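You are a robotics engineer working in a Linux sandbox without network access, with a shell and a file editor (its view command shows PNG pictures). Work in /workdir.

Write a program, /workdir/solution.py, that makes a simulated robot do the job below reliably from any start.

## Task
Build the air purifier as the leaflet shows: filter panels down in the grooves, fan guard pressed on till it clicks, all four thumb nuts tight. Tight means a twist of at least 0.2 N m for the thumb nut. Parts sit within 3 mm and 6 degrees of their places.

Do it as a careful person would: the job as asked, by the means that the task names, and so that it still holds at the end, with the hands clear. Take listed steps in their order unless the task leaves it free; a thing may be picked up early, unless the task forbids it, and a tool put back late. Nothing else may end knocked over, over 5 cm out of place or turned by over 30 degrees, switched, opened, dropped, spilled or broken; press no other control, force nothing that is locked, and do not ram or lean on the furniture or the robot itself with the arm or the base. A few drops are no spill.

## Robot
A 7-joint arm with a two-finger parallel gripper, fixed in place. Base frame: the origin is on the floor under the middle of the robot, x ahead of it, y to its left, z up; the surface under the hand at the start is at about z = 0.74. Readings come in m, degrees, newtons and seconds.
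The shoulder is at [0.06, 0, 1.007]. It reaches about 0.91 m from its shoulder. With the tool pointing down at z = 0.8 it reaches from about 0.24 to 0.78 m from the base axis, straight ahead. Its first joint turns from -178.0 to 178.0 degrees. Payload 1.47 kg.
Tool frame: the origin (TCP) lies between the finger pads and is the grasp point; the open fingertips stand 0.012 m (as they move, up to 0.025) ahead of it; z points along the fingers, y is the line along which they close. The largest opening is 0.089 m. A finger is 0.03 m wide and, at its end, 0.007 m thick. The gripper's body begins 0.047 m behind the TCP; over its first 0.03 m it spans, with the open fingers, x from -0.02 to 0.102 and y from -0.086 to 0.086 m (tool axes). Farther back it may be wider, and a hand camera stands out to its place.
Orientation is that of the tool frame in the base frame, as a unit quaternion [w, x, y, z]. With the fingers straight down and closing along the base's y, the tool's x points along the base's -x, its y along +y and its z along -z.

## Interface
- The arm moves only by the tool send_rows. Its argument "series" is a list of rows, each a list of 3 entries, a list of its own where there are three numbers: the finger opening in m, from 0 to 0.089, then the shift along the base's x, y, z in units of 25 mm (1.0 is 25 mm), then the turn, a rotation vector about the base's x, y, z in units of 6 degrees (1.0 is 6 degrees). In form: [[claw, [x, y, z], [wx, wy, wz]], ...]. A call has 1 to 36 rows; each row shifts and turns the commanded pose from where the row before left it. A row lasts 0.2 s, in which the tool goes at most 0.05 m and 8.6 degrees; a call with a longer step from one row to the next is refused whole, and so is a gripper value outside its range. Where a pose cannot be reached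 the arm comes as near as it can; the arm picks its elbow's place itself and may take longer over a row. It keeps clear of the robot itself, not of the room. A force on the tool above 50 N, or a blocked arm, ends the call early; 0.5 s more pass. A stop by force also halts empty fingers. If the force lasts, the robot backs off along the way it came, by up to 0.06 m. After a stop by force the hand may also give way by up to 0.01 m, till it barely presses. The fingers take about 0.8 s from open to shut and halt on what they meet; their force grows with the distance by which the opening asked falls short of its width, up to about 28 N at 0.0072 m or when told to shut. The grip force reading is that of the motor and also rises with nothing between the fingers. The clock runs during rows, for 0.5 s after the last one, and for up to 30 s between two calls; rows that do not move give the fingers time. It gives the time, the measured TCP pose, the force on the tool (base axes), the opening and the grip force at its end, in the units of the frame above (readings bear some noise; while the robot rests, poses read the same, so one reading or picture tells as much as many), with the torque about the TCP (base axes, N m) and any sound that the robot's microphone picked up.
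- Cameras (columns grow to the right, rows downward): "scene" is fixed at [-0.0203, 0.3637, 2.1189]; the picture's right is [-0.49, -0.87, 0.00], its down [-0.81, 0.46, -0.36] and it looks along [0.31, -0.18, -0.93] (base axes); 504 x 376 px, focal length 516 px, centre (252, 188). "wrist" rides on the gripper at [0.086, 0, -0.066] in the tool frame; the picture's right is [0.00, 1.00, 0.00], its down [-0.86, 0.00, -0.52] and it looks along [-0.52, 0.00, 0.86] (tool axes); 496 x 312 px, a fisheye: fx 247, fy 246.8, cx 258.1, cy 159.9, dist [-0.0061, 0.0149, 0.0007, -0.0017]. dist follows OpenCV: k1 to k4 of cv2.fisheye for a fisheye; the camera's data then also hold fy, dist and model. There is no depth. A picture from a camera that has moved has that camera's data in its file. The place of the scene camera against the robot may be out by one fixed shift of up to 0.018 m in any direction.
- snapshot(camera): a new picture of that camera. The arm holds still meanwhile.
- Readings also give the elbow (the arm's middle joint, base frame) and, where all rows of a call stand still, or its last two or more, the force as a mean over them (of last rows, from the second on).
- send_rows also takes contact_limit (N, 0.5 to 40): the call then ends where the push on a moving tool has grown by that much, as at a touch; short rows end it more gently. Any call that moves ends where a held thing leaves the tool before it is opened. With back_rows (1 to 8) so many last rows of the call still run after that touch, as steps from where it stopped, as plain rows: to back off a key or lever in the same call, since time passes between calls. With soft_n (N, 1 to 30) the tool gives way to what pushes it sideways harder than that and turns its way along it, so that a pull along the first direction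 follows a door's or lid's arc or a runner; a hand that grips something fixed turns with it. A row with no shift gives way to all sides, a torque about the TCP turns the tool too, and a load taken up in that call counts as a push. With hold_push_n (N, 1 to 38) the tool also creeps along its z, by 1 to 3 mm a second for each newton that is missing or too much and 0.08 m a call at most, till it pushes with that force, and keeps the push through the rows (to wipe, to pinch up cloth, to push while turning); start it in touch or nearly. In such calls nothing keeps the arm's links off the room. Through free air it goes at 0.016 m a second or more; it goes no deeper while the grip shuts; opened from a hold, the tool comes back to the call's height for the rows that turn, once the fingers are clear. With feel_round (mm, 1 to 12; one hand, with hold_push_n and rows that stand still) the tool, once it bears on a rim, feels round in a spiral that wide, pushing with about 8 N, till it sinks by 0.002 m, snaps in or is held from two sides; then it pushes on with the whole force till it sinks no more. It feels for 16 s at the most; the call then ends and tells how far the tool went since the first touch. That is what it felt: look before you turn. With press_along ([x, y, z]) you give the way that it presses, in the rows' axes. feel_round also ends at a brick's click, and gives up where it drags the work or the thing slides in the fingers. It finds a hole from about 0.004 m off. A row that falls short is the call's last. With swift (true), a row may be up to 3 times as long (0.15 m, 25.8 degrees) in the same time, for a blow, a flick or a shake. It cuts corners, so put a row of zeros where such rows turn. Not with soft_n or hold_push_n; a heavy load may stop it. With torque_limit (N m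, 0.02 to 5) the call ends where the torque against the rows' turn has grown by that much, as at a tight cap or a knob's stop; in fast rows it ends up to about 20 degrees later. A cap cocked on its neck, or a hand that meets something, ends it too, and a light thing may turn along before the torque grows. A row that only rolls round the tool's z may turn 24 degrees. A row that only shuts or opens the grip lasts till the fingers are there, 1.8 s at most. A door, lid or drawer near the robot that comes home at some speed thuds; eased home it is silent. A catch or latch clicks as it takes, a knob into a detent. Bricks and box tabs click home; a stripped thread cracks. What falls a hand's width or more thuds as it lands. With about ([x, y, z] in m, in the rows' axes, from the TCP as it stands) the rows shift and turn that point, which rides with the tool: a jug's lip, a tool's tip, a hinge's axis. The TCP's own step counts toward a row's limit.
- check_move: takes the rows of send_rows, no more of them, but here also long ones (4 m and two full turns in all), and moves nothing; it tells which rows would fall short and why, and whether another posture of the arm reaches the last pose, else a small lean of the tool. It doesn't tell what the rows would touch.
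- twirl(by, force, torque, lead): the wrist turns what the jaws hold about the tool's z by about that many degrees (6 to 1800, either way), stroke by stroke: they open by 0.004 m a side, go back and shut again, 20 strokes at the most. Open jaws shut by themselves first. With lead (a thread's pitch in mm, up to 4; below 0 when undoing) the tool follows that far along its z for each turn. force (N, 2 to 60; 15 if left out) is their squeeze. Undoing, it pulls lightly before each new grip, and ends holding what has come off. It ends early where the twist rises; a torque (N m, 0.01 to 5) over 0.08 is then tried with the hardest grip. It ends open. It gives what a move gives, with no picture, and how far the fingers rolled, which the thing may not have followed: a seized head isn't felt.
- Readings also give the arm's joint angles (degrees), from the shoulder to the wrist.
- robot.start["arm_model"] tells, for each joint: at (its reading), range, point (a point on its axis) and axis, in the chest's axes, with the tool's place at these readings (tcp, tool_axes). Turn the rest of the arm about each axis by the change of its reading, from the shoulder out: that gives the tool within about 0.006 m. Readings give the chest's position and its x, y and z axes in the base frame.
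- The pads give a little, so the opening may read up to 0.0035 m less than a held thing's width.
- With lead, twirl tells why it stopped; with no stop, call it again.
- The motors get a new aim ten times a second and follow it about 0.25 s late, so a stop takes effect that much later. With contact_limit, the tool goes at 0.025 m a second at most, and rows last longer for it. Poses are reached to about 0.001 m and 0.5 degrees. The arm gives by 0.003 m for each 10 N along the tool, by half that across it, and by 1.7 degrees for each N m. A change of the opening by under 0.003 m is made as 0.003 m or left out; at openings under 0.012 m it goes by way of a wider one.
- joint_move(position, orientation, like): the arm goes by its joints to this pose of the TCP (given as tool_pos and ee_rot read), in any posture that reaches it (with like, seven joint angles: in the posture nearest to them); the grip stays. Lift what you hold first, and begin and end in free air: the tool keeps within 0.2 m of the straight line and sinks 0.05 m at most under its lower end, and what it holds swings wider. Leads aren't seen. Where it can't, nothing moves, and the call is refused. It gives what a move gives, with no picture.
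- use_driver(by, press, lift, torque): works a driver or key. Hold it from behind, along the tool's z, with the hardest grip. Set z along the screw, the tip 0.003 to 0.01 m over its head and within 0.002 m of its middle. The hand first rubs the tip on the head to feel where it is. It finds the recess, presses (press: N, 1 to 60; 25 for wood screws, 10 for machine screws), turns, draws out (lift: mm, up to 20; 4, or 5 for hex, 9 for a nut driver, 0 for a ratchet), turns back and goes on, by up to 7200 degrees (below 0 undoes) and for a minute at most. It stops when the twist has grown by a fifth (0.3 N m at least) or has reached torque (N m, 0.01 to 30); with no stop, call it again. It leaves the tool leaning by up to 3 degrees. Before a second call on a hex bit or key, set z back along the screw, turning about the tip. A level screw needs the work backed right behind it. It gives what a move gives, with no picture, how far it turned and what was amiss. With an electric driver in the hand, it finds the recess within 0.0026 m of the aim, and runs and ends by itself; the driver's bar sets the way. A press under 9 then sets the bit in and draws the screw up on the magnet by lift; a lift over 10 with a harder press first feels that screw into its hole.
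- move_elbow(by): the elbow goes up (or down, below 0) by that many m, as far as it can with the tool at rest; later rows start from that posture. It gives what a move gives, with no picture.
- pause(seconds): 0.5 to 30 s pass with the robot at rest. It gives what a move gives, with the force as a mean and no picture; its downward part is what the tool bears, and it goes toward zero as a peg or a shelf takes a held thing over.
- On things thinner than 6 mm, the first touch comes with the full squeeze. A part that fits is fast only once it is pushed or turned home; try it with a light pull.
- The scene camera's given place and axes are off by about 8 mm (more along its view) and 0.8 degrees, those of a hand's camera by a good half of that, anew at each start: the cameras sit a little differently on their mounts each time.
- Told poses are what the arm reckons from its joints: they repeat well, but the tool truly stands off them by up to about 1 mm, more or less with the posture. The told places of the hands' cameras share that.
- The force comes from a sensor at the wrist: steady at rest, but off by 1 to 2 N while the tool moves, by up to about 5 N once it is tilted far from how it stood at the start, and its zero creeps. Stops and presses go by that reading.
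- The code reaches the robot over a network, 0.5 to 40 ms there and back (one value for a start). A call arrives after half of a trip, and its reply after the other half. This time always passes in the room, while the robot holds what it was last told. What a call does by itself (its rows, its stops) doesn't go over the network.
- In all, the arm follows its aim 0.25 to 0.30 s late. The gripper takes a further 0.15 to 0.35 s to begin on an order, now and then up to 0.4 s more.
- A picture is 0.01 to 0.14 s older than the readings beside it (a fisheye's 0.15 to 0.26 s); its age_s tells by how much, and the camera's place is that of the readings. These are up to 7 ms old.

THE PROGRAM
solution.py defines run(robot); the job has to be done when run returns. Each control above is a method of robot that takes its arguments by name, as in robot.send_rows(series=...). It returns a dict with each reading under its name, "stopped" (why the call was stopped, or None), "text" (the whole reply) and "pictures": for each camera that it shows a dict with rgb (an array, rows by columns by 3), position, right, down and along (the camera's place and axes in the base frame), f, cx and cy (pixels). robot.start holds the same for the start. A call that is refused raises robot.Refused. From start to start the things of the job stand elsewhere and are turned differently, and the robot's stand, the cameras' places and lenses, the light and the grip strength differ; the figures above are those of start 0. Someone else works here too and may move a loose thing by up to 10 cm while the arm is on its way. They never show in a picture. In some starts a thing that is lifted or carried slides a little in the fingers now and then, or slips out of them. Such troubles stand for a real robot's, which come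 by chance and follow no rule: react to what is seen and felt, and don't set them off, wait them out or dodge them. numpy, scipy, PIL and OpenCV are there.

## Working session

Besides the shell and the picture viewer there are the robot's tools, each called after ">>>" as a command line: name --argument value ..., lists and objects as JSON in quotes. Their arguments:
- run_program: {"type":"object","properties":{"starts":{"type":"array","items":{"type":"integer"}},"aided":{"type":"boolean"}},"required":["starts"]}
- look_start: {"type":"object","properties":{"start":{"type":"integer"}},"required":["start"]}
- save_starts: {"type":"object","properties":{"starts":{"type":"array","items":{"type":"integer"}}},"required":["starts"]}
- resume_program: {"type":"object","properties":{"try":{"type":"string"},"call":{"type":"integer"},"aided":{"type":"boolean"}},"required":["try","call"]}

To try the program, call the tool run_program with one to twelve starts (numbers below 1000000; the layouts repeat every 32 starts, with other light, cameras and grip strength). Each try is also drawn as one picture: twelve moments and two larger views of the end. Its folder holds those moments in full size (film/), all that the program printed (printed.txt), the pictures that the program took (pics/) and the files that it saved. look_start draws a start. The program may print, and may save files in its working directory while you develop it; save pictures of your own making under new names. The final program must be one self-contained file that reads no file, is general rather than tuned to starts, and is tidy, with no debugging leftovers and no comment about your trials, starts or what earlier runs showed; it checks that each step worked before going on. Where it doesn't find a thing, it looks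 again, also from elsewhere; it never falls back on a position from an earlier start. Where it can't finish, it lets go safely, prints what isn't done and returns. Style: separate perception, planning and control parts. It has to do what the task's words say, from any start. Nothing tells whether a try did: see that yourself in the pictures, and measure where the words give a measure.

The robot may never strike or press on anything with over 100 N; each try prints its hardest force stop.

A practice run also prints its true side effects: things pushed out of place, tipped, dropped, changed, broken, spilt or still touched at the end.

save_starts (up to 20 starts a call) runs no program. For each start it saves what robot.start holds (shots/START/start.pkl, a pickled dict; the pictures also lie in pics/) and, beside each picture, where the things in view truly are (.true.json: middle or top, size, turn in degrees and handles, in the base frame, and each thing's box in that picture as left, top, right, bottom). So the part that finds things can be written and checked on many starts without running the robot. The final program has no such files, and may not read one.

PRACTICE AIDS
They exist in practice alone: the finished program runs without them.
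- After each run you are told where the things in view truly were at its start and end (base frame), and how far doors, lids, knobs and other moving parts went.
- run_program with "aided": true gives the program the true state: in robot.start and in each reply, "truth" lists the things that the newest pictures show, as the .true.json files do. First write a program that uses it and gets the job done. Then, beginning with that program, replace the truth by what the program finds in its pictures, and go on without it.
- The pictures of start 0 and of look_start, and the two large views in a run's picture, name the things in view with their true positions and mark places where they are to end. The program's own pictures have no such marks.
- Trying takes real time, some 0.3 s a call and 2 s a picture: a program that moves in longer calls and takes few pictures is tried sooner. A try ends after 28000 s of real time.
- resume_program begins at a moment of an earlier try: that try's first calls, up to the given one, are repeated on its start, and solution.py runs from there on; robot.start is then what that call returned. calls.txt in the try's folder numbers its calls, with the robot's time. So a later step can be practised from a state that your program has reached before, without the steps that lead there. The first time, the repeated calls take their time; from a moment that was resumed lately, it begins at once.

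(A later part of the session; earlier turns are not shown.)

>>> run_program --starts '[26,27,28,29,30,31]'

```text
start 26: the program ran to its end; ended at 1436 s after 440 calls; force stops 0; side effects: none; picture: runs/031_start26/film.png
truly, at the start (base frame, m): purifier base middle [0.388, 0.457, 0.807], turned -144.0 degrees; corner post middle [0.134, 0.427, 0.785], turned -35.0 degrees; corner post middle [0.041, 0.52, 0.785], turned -42.0 degrees; corner post middle [0.089, 0.788, 0.785], turned -86.0 degrees; corner post middle [0.093, 0.699, 0.785], turned 74.0 degrees; filter panel middle [0.116, 0.545, 0.794], turned -53.0 degrees; filter panel middle [0.164, 0.581, 0.794], turned -53.0 degrees; filter panel middle [0.212, 0.617, 0.794], turned -53.0 degrees; filter panel middle [0.26, 0.653, 0.794], turned -53.0 degrees; fan deck middle [0.575, 0.333, 0.755], turned -35.0 degrees; fan unit middle [0.238, 0.337, 0.756], turned 3.0 degrees; fan guard middle [0.455, 0.181, 0.766], turned -63.0 degrees; thumb nut middle [0.77, 0.317, 0.748], turned -167.0 degrees; thumb nut middle [0.637, -0.027, 0.748], turned 62.0 degrees; thumb nut middle [0.734, 0.148, 0.748], turned 93.0 degrees; thumb nut middle [0.688, 0.18, 0.748], turned -5.0 degrees
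truly, at the end (base frame, m): purifier base middle [0.387, 0.457, 0.807], turned -144.0 degrees; corner post middle [0.48, 0.442, 0.81], turned -54.0 degrees; corner post middle [0.373, 0.365, 0.81], turned -54.0 degrees; corner post middle [0.295, 0.472, 0.81], turned -54.0 degrees; corner post middle [0.402, 0.55, 0.81], turned 36.0 degrees; filter panel middle [0.334, 0.418, 0.809], turned -54.0 degrees; filter panel middle [0.441, 0.496, 0.809], turned -54.0 degrees; fan deck middle [0.387, 0.456, 0.87], turned -54.0 degrees; fan unit middle [0.387, 0.456, 0.881], turned -21.0 degrees; fan guard middle [0.387, 0.456, 0.891], turned -27.0 degrees; thumb nut middle [0.479, 0.442, 0.871], turned -153.0 degrees; thumb nut middle [0.295, 0.472, 0.871], turned 112.0 degrees; thumb nut middle [0.402, 0.549, 0.871], turned 144.0 degrees; thumb nut middle [0.373, 0.365, 0.871], turned 15.0 degrees; leaflet middle [0.613, 0.604, 0.873], turned -43.0 degrees; filter holder middle [0.188, 0.599, 0.754], turned -53.0 degrees
Trouble: the fingers did not find the deck
The air purifier is built.

start 27: the program ran to its end; ended at 1374 s after 418 calls; force stops 0; side effects: none; picture: runs/031_start27/film.png
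truly, at the start (base frame, m): purifier base middle [0.508, 0.076, 0.807], turned -1.0 degrees; corner post middle [0.536, 0.506, 0.785], turned 55.0 degrees; corner post middle [0.603, 0.416, 0.785], turned -141.0 degrees; corner post middle [0.543, 0.449, 0.785], turned 87.0 degrees; corner post middle [0.408, 0.53, 0.785], turned 43.0 degrees; filter panel middle [0.397, 0.296, 0.794], turned -94.0 degrees; filter panel middle [0.457, 0.291, 0.794], turned -94.0 degrees; filter panel middle [0.517, 0.287, 0.794], turned -94.0 degrees; filter panel middle [0.576, 0.283, 0.794], turned -94.0 degrees; fan deck middle [0.545, -0.139, 0.755], turned -87.0 degrees; fan unit middle [0.337, 0.137, 0.756], turned -2.0 degrees; fan guard middle [0.352, -0.292, 0.766], turned -153.0 degrees; thumb nut middle [0.36, -0.072, 0.748], turned -89.0 degrees; thumb nut middle [0.484, -0.327, 0.748], turned -22.0 degrees; thumb nut middle [0.655, -0.43, 0.748], turned -100.0 degrees; thumb nut middle [0.519, -0.439, 0.748], turned -29.0 degrees
truly, at the end (base frame, m): purifier base middle [0.507, 0.076, 0.807], turned -1.0 degrees; corner post middle [0.443, 0.143, 0.81], turned 0.0 degrees; filter panel middle [0.442, 0.077, 0.809], turned -91.0 degrees; fan deck middle [0.507, 0.076, 0.87], turned -91.0 degrees; fan unit middle [0.507, 0.076, 0.881], turned -33.0 degrees; fan guard middle [0.507, 0.076, 0.891], turned -94.0 degrees; thumb nut middle [0.443, 0.143, 0.871], turned -79.0 degrees; thumb nut middle [0.572, 0.009, 0.871], turned -6.0 degrees; thumb nut middle [0.44, 0.011, 0.871], turned -92.0 degrees; thumb nut middle [0.575, 0.141, 0.871], turned 9.0 degrees; filter holder middle [0.487, 0.289, 0.754], turned -94.0 degrees; leaflet middle [0.787, 0.098, 0.873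], turned -87.0 degrees
The air purifier is built.

start 28: the program ran to its end; ended at 1649 s after 523 calls; force stops 0; side effects: none; picture: runs/031_start28/film.png
truly, at the start (base frame, m): purifier base middle [0.355, 0.242, 0.807], turned -26.0 degrees; corner post middle [0.22, 0.708, 0.785], turned -31.0 degrees; corner post middle [0.165, 0.356, 0.785], turned -33.0 degrees; corner post middle [0.264, 0.653, 0.785], turned 42.0 degrees; corner post middle [0.134, 0.403, 0.785], turned -100.0 degrees; filter panel middle [0.246, 0.431, 0.794], turned -37.0 degrees; filter panel middle [0.282, 0.479, 0.794], turned -37.0 degrees; filter panel middle [0.319, 0.527, 0.794], turned -37.0 degrees; filter panel middle [0.355, 0.575, 0.794], turned -37.0 degrees; fan deck middle [0.633, 0.177, 0.755], turned 52.0 degrees; fan unit middle [0.473, 0.095, 0.756], turned 53.0 degrees; fan guard middle [0.633, -0.09, 0.766], turned -178.0 degrees; thumb nut middle [0.706, 0.025, 0.748], turned -161.0 degrees; thumb nut middle [0.834, 0.07, 0.748], turned 9.0 degrees; thumb nut middle [0.851, 0.005, 0.748], turned -178.0 degrees; thumb nut middle [0.739, -0.02, 0.748], turned 147.0 degrees
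truly, at the end (base frame, m): purifier base middle [0.354, 0.242, 0.807], turned -26.0 degrees; corner post middle [0.442, 0.273, 0.81], turned -27.0 degrees; corner post middle [0.385, 0.154, 0.81], turned -115.0 degrees; corner post middle [0.265, 0.211, 0.81], turned 64.0 degrees; corner post middle [0.323, 0.33, 0.81], turned -115.0 degrees; filter panel middle [0.413, 0.213, 0.809], turned -115.0 degrees; filter panel middle [0.326, 0.182, 0.809], turned 154.0 degrees; filter panel middle [0.382, 0.302, 0.809], turned 155.0 degrees; fan deck middle [0.354, 0.241, 0.87], turned 64.0 degrees; fan unit middle [0.354, 0.241, 0.881], turned 89.0 degrees; fan guard middle [0.354, 0.241, 0.891], turned -144.0 degrees; thumb nut middle [0.442, 0.273, 0.871], turned -143.0 degrees; thumb nut middle [0.384, 0.154, 0.871], turned 33.0 degrees; thumb nut middle [0.266, 0.211, 0.871], turned -161.0 degrees; thumb nut middle [0.323, 0.33, 0.871], turned -131.0 degrees; filter holder middle [0.3, 0.503, 0.754], turned -37.0 degrees
Trouble: the fingers did not find the fan
Trouble: the nut has slipped out of the fingers
The air purifier is built.

start 29: the program ran to its end; ended at 1590 s after 481 calls; force stops 0; side effects: none; picture: runs/031_start29/film.png
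truly, at the start (base frame, m): purifier base middle [0.445, -0.044, 0.807], turned -88.0 degrees; corner post middle [0.287, 0.019, 0.785], turned -101.0 degrees; corner post middle [0.307, 0.113, 0.785], turned 169.0 degrees; corner post middle [0.503, 0.097, 0.785], turned -80.0 degrees; corner post middle [0.663, 0.333, 0.785], turned -88.0 degrees; filter panel middle [0.349, 0.233, 0.794], turned -78.0 degrees; filter panel middle [0.408, 0.245, 0.794], turned -78.0 degrees; filter panel middle [0.467, 0.257, 0.794], turned -78.0 degrees; filter panel middle [0.526, 0.269, 0.794], turned -78.0 degrees; fan deck middle [0.461, -0.259, 0.755], turned -89.0 degrees; fan unit middle [0.292, -0.203, 0.756], turned -165.0 degrees; fan guard middle [0.287, -0.378, 0.766], turned -72.0 degrees; thumb nut middle [0.32, -0.487, 0.748], turned -39.0 degrees; thumb nut middle [0.429, -0.411, 0.748], turned -18.0 degrees; thumb nut middle [0.528, -0.435, 0.748], turned -144.0 degrees; thumb nut middle [0.587, -0.405, 0.748], turned 170.0 degrees
truly, at the end (base frame, m): purifier base middle [0.445, -0.044, 0.807], turned -88.0 degrees; corner post middle [0.514, -0.107, 0.81], turned -180.0 degrees; corner post middle [0.382, -0.112, 0.81], turned -180.0 degrees; corner post middle [0.377, 0.02, 0.81], turned -87.0 degrees; filter panel middle [0.443, 0.022, 0.809], turned -178.0 degrees; filter panel middle [0.448, -0.11, 0.809], turned -178.0 degrees; filter panel middle [0.38, -0.046, 0.809], turned 92.0 degrees; fan deck middle [0.445, -0.043, 0.87], turned -88.0 degrees; fan unit middle [0.446, -0.043, 0.881], turned -132.0 degrees; fan guard middle [0.445, -0.043, 0.891], turned -10.0 degrees; thumb nut middle [0.509, 0.025, 0.871], turned -5.0 degrees; thumb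 nut middle [0.382, -0.112, 0.871], turned -165.0 degrees; thumb nut middle [0.377, 0.02, 0.871], turned -95.0 degrees; thumb nut middle [0.514, -0.107, 0.871], turned -170.0 degrees; leaflet middle [0.742, -0.054, 0.873], turned -84.0 degrees
Trouble: the nut has slipped out of the fingers
The air purifier is built.

start 30: the program ran to its end; ended at 1839 s after 597 calls; force stops 0; side effects: none; picture: runs/031_start30/film.png
truly, at the start (base frame, m): purifier base middle [0.339, 0.437, 0.807], turned 54.0 degrees; corner post middle [0.167, 0.483, 0.785], turned -133.0 degrees; corner post middle [0.128, 0.443, 0.785], turned 47.0 degrees; corner post middle [0.389, 0.763, 0.785], turned -122.0 degrees; corner post middle [-0.059, 0.682, 0.785], turned 26.0 degrees; filter panel middle [0.044, 0.533, 0.794], turned -51.0 degrees; filter panel middle [0.091, 0.57, 0.794], turned -51.0 degrees; filter panel middle [0.138, 0.608, 0.794], turned -51.0 degrees; filter panel middle [0.185, 0.645, 0.794], turned -51.0 degrees; fan deck middle [0.515, 0.325, 0.755], turned -42.0 degrees; fan unit middle [0.195, 0.34, 0.756], turned 159.0 degrees; fan guard middle [0.572, 0.112, 0.766], turned -177.0 degrees; thumb nut middle [0.766, 0.112, 0.748], turned -171.0 degrees; thumb nut middle [0.704, 0.185, 0.748], turned 154.0 degrees; thumb nut middle [0.744, 0.286, 0.748], turned 97.0 degrees; thumb nut middle [0.289, 0.229, 0.748], turned 128.0 degrees
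truly, at the end (base frame, m): purifier base middle [0.338, 0.436, 0.807], turned 54.0 degrees; corner post middle [0.353, 0.345, 0.81], turned -125.0 degrees; corner post middle [0.246, 0.421, 0.81], turned -35.0 degrees; corner post middle [0.431, 0.451, 0.81], turned -36.0 degrees; filter panel middle [0.392, 0.398, 0.809], turned -126.0 degrees; filter panel middle [0.3, 0.383, 0.809], turned -36.0 degrees; fan deck middle [0.338, 0.436, 0.87], turned -36.0 degrees; fan unit middle [0.338, 0.436, 0.881], turned 123.0 degrees; fan guard middle [0.338, 0.436, 0.891], turned -122.0 degrees; thumb nut middle [0.353, 0.344, 0.871], turned -129.0 degrees; thumb nut middle [0.323, 0.528, 0.871], turned -166.0 degrees; thumb nut middle [0.246, 0.421, 0.871], turned 128.0 degrees; thumb nut middle [0.43, 0.451, 0.871], turned 135.0 degrees; filter holder middle [0.115, 0.589, 0.754], turned -51.0 degrees; leaflet middle [0.604, 0.557, 0.873], turned -38.0 degrees
Trouble: the post has slipped out of the fingers
Trouble: no post can be reached
Trouble: no post can be reached
Trouble: no post can be reached
Trouble: the deck has slipped out of the fingers
The air purifier is built.

start 31: the program ran to its end; ended at 1417 s after 433 calls; force stops 0; side effects: none; picture: runs/031_start31/film.png
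truly, at the start (base frame, m): purifier base middle [0.545, 0.122, 0.807], turned -171.0 degrees; corner post middle [0.7, 0.374, 0.785], turned -154.0 degrees; corner post middle [0.75, 0.446, 0.785], turned 7.0 degrees; corner post middle [0.365, 0.421, 0.785], turned 78.0 degrees; corner post middle [0.482, 0.566, 0.785], turned 149.0 degrees; filter panel middle [0.435, 0.364, 0.794], turned -91.0 degrees; filter panel middle [0.495, 0.363, 0.794], turned -91.0 degrees; filter panel middle [0.555, 0.362, 0.794], turned -91.0 degrees; filter panel middle [0.615, 0.361, 0.794], turned -91.0 degrees; fan deck middle [0.58, -0.11, 0.755], turned 178.0 degrees; fan unit middle [0.414, -0.166, 0.756], turned -97.0 degrees; fan guard middle [0.42, -0.345, 0.766], turned 13.0 degrees; thumb nut middle [0.632, -0.326, 0.748], turned -19.0 degrees; thumb nut middle [0.555, -0.353, 0.748], turned -167.0 degrees; thumb nut middle [0.516, -0.304, 0.748], turned -91.0 degrees; thumb nut middle [0.563, -0.443, 0.748], turned 96.0 degrees
truly, at the end (base frame, m): purifier base middle [0.544, 0.122, 0.807], turned -171.0 degrees; corner post middle [0.599, 0.197, 0.81], turned -171.0 degrees; corner post middle [0.469, 0.176, 0.81], turned 9.0 degrees; corner post middle [0.621, 0.067, 0.81], turned 9.0 degrees; corner post middle [0.49, 0.046, 0.81], turned 100.0 degrees; filter panel middle [0.556, 0.057, 0.809], turned -171.0 degrees; filter panel middle [0.479, 0.11, 0.809], turned -80.0 degrees; filter panel middle [0.609, 0.132, 0.809], turned -81.0 degrees; fan deck middle [0.544, 0.122, 0.87], turned -171.0 degrees; fan unit middle [0.545, 0.122, 0.881], turned -58.0 degrees; fan guard middle [0.544, 0.122, 0.891], turned 83.0 degrees; thumb nut middle [0.62,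 0.067, 0.871], turned 2.0 degrees; thumb nut middle [0.599, 0.198, 0.871], turned -104.0 degrees; thumb nut middle [0.49, 0.046, 0.871], turned -71.0 degrees; thumb nut middle [0.469, 0.176, 0.871], turned 149.0 degrees; leaflet middle [0.821, 0.066, 0.873], turned -93.0 degrees
The air purifier is built.
```

View /workdir/runs/030_start22/film.png

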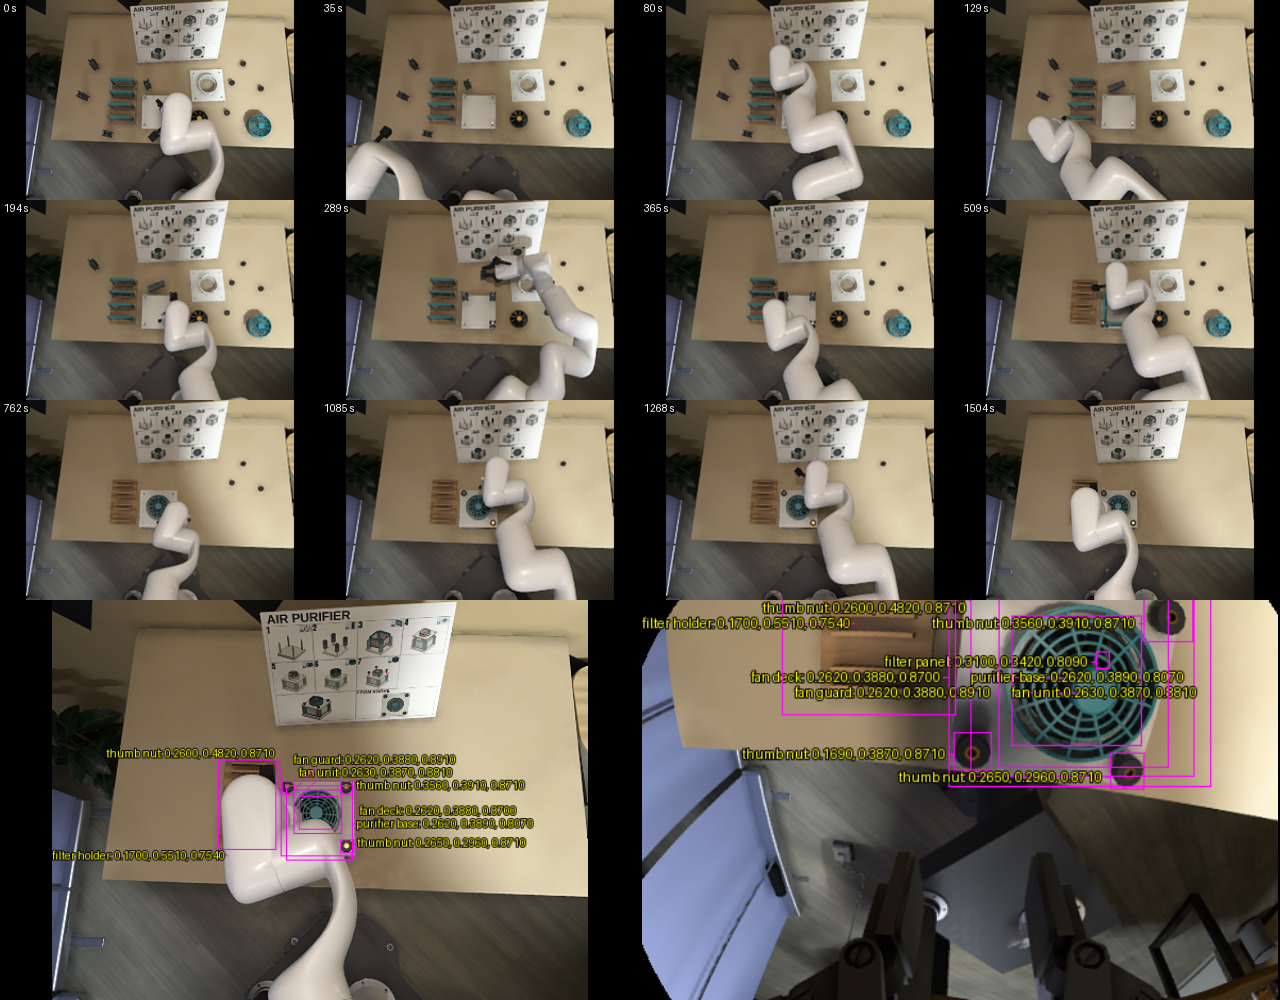

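View /workdir/runs/030_start23/film.png

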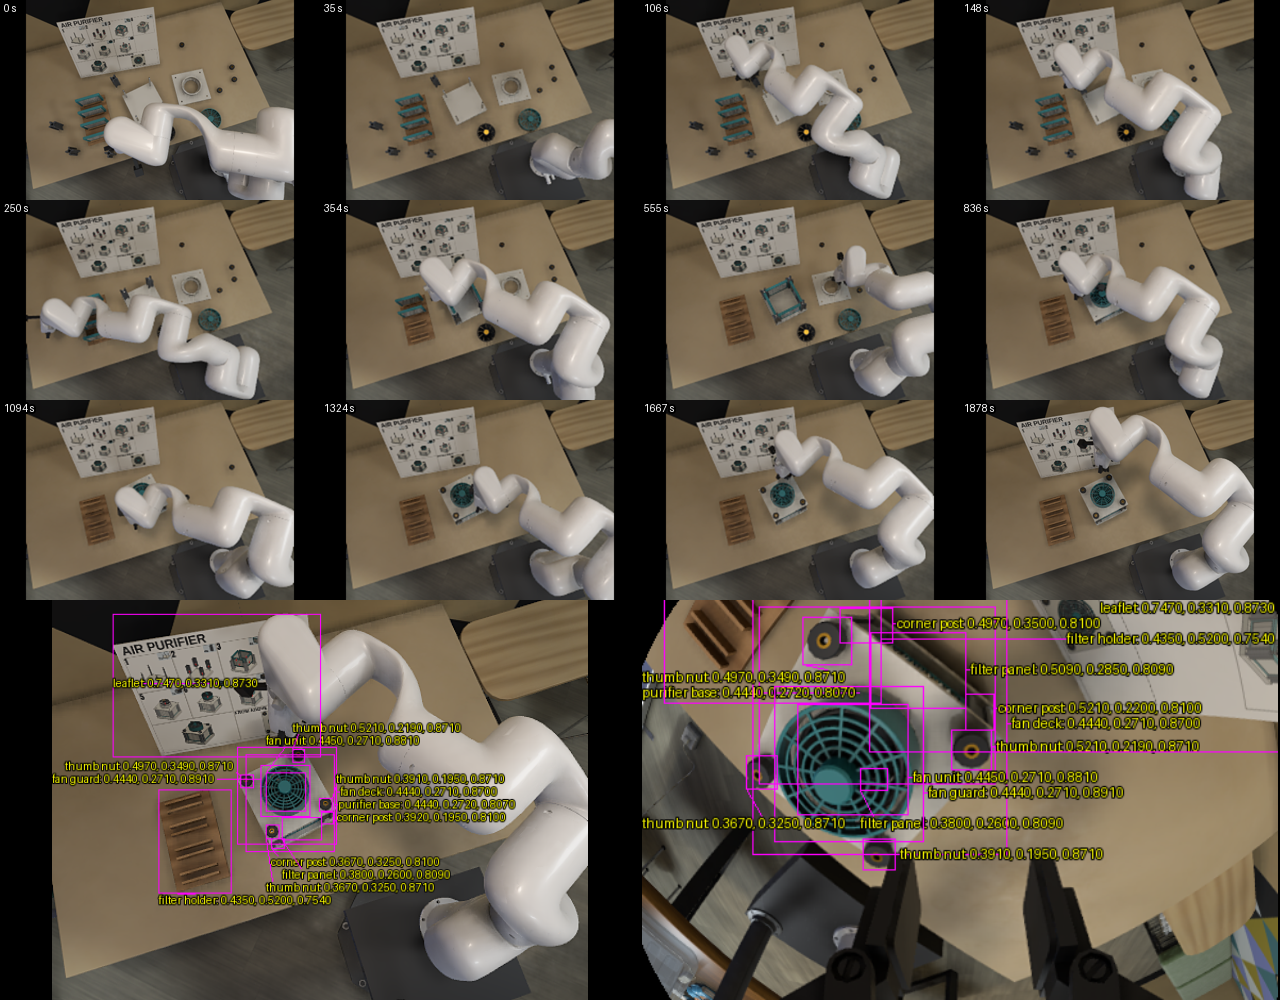

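```bash
cd /workdir && md5sum solution.py runs/030_start20/solution.py runs/031_start31/solution.py && python - <<'EOF'
import numpy as np
# true end states as reported (mm, degrees): base; posts; panels; deck; fan; guard; nuts
E={20:((485,138,-93),[(415,76,-5),(423,208,-3),(555,200,88),(547,67,-95)],[(489,204,176),(419,142,-94),(552,133,-93)],(484,137,-3),(485,137),(484,137),[(423,208),(547,68),(415,76),(555,200)]),
21:((497,140,-42),[(491,232,49),(404,134,48),(503,46,48),(591,145,49)],[(546,95,-131),(454,90,139),(541,188,139)],(496,140,-41),(497,139),(496,140),[(503,47),(590,145),(404,134),(491,233)]),
22:((262,389,136),[],[(310,342,-134)],(262,388,-44),(263,387),(262,388),[(169,387),(265,296),(260,482),(356,391)]),
23:((444,272,-79),[(521,220,11),(392,195,-79),(497,350,-79),(367,325,101)],[(380,260,-79),(509,285,-80)],(444,271,-79),(445,271),(444,271),[(391,195),(521,219),(497,349),(367,325)]),
24:((333,426,41),[(327,334,131),(340,519,130),(426,421,132),(240,433,132)],[(284,383,-49),(383,469,-49)],(334,425,131),(334,426),(334,425),[(240,432),(327,333),(427,420),(340,519)]),
25:((456,124,-82),[(400,50,-83),(530,68,7),(382,180,9)],[(447,190,-172),(391,115,-82)],(456,125,98),(456,125),(456,125),[(382,181),(530,67),(399,50),(513,198)]),
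26:((387,457,-144),[(480,442,-54),(373,365,-54),(295,472,-54),(402,550,36)],[(334,418,-54),(441,496,-54)],(387,456,-54),(387,456),(387,456),[(479,442),(295,472),(402,549),(373,365)]),
27:((507,76,-1),[(443,143,0)],[(442,77,-91)],(507,76,-91),(507,76),(507,76),[(443,143),(572,9),(440,11),(575,141)]),
28:((354,242,-26),[(442,273,-27),(385,154,-115),(265,211,64),(323,330,-115)],[(413,213,-115),(326,182,154),(382,302,155)],(354,241,64),(354,241),(354,241),[(442,273),(384,154),(266,211),(323,330)]),
29:((445,-44,-88),[(514,-107,-180),(382,-112,-180),(377,20,-87)],[(443,22,-178),(448,-110,-178),(380,-46,92)],(445,-43,-88),(446,-43),(445,-43),[(509,25),(382,-112),(377,20),(514,-107)]),
30:((338,436,54),[(353,345,-125),(246,421,-35),(431,451,-36)],[(392,398,-126),(300,383,-36)],(338,436,-36),(338,436),(338,436),[(353,344),(323,528),(246,421),(430,451)]),
31:((544,122,-171),[(599,197,-171),(469,176,9),(621,67,9),(490,46,100)],[(556,57,-171),(479,110,-80),(609,132,-81)],(544,122,-171),(545,122),(544,122),[(620,67),(599,198),(490,46),(469,176)])}
C=np.array([(66,66),(-66,66),(-66,-66),(66,-66)]); S=np.array([(66,0),(0,66),(-66,0),(0,-66)]); O=np.zeros((1,2))
for s,(b,po,pa,d,f,g,n) in E.items():
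    a=np.radians(b[2]); R=np.array([[np.cos(a),-np.sin(a)],[np.sin(a),np.cos(a)]])
    off=[np.linalg.norm(T-(np.array(p[:2])-b[:2])@R,axis=1).min() for L,T in((po,C),(pa,S),([d,f,g],O),(n,C)) for p in L]
    yaw=[abs((p[2]-b[2]+45)%90-45) for p in po+pa+[d]]
    print(s,'worst offset %.1f mm, worst turn %d deg, parts listed %d of 15'%(max(off),max(yaw),len(off)))
EOF
cat runs/03[01]_start*/printed.txt | sort | uniq -c
```

```text
642b7e0f5c8020d9c9bac34a0ecea22c  solution.py
642b7e0f5c8020d9c9bac34a0ecea22c  runs/030_start20/solution.py
642b7e0f5c8020d9c9bac34a0ecea22c  runs/031_start31/solution.py
20 worst offset 1.9 mm, worst turn 2 deg, parts listed 14 of 15
21 worst offset 1.6 mm, worst turn 1 deg, parts listed 14 of 15
22 worst offset 2.2 mm, worst turn 0 deg, parts listed 8 of 15
23 worst offset 1.4 mm, worst turn 1 deg, parts listed 13 of 15
24 worst offset 1.5 mm, worst turn 1 deg, parts listed 13 of 15
25 worst offset 1.0 mm, worst turn 1 deg, parts listed 12 of 15
26 worst offset 1.0 mm, worst turn 0 deg, parts listed 13 of 15
27 worst offset 1.0 mm, worst turn 1 deg, parts listed 9 of 15
28 worst offset 1.2 mm, worst turn 1 deg, parts listed 14 of 15
29 worst offset 1.4 mm, worst turn 2 deg, parts listed 13 of 15
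30 worst offset 1.3 mm, worst turn 1 deg, parts listed 12 of 15
31 worst offset 1.7 mm, worst turn 1 deg, parts listed 14 of 15
     12 The air purifier is built.
      3 Trouble: no post can be reached
      1 Trouble: the deck has slipped out of the fingers
      1 Trouble: the fingers did not close on the nut
      1 Trouble: the fingers did not find the deck
      1 Trouble: the fingers did not find the fan
      1 Trouble: the fingers did not get round the nut
      4 Trouble: the nut has slipped out of the fingers
      2 Trouble: the post has slipped out of the fingers
```

View /workdir/runs/031_start30/film.png

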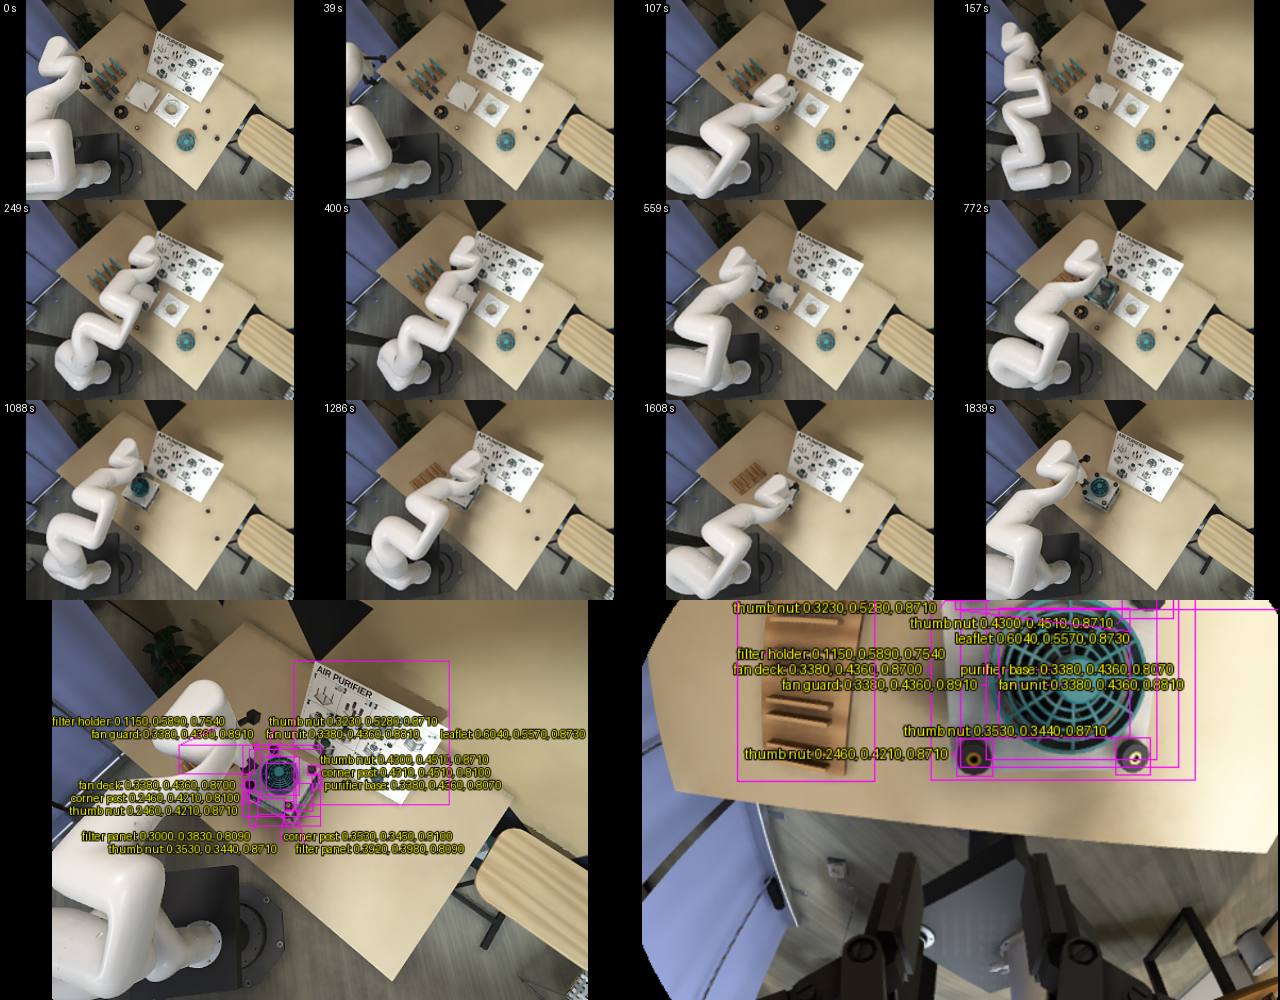

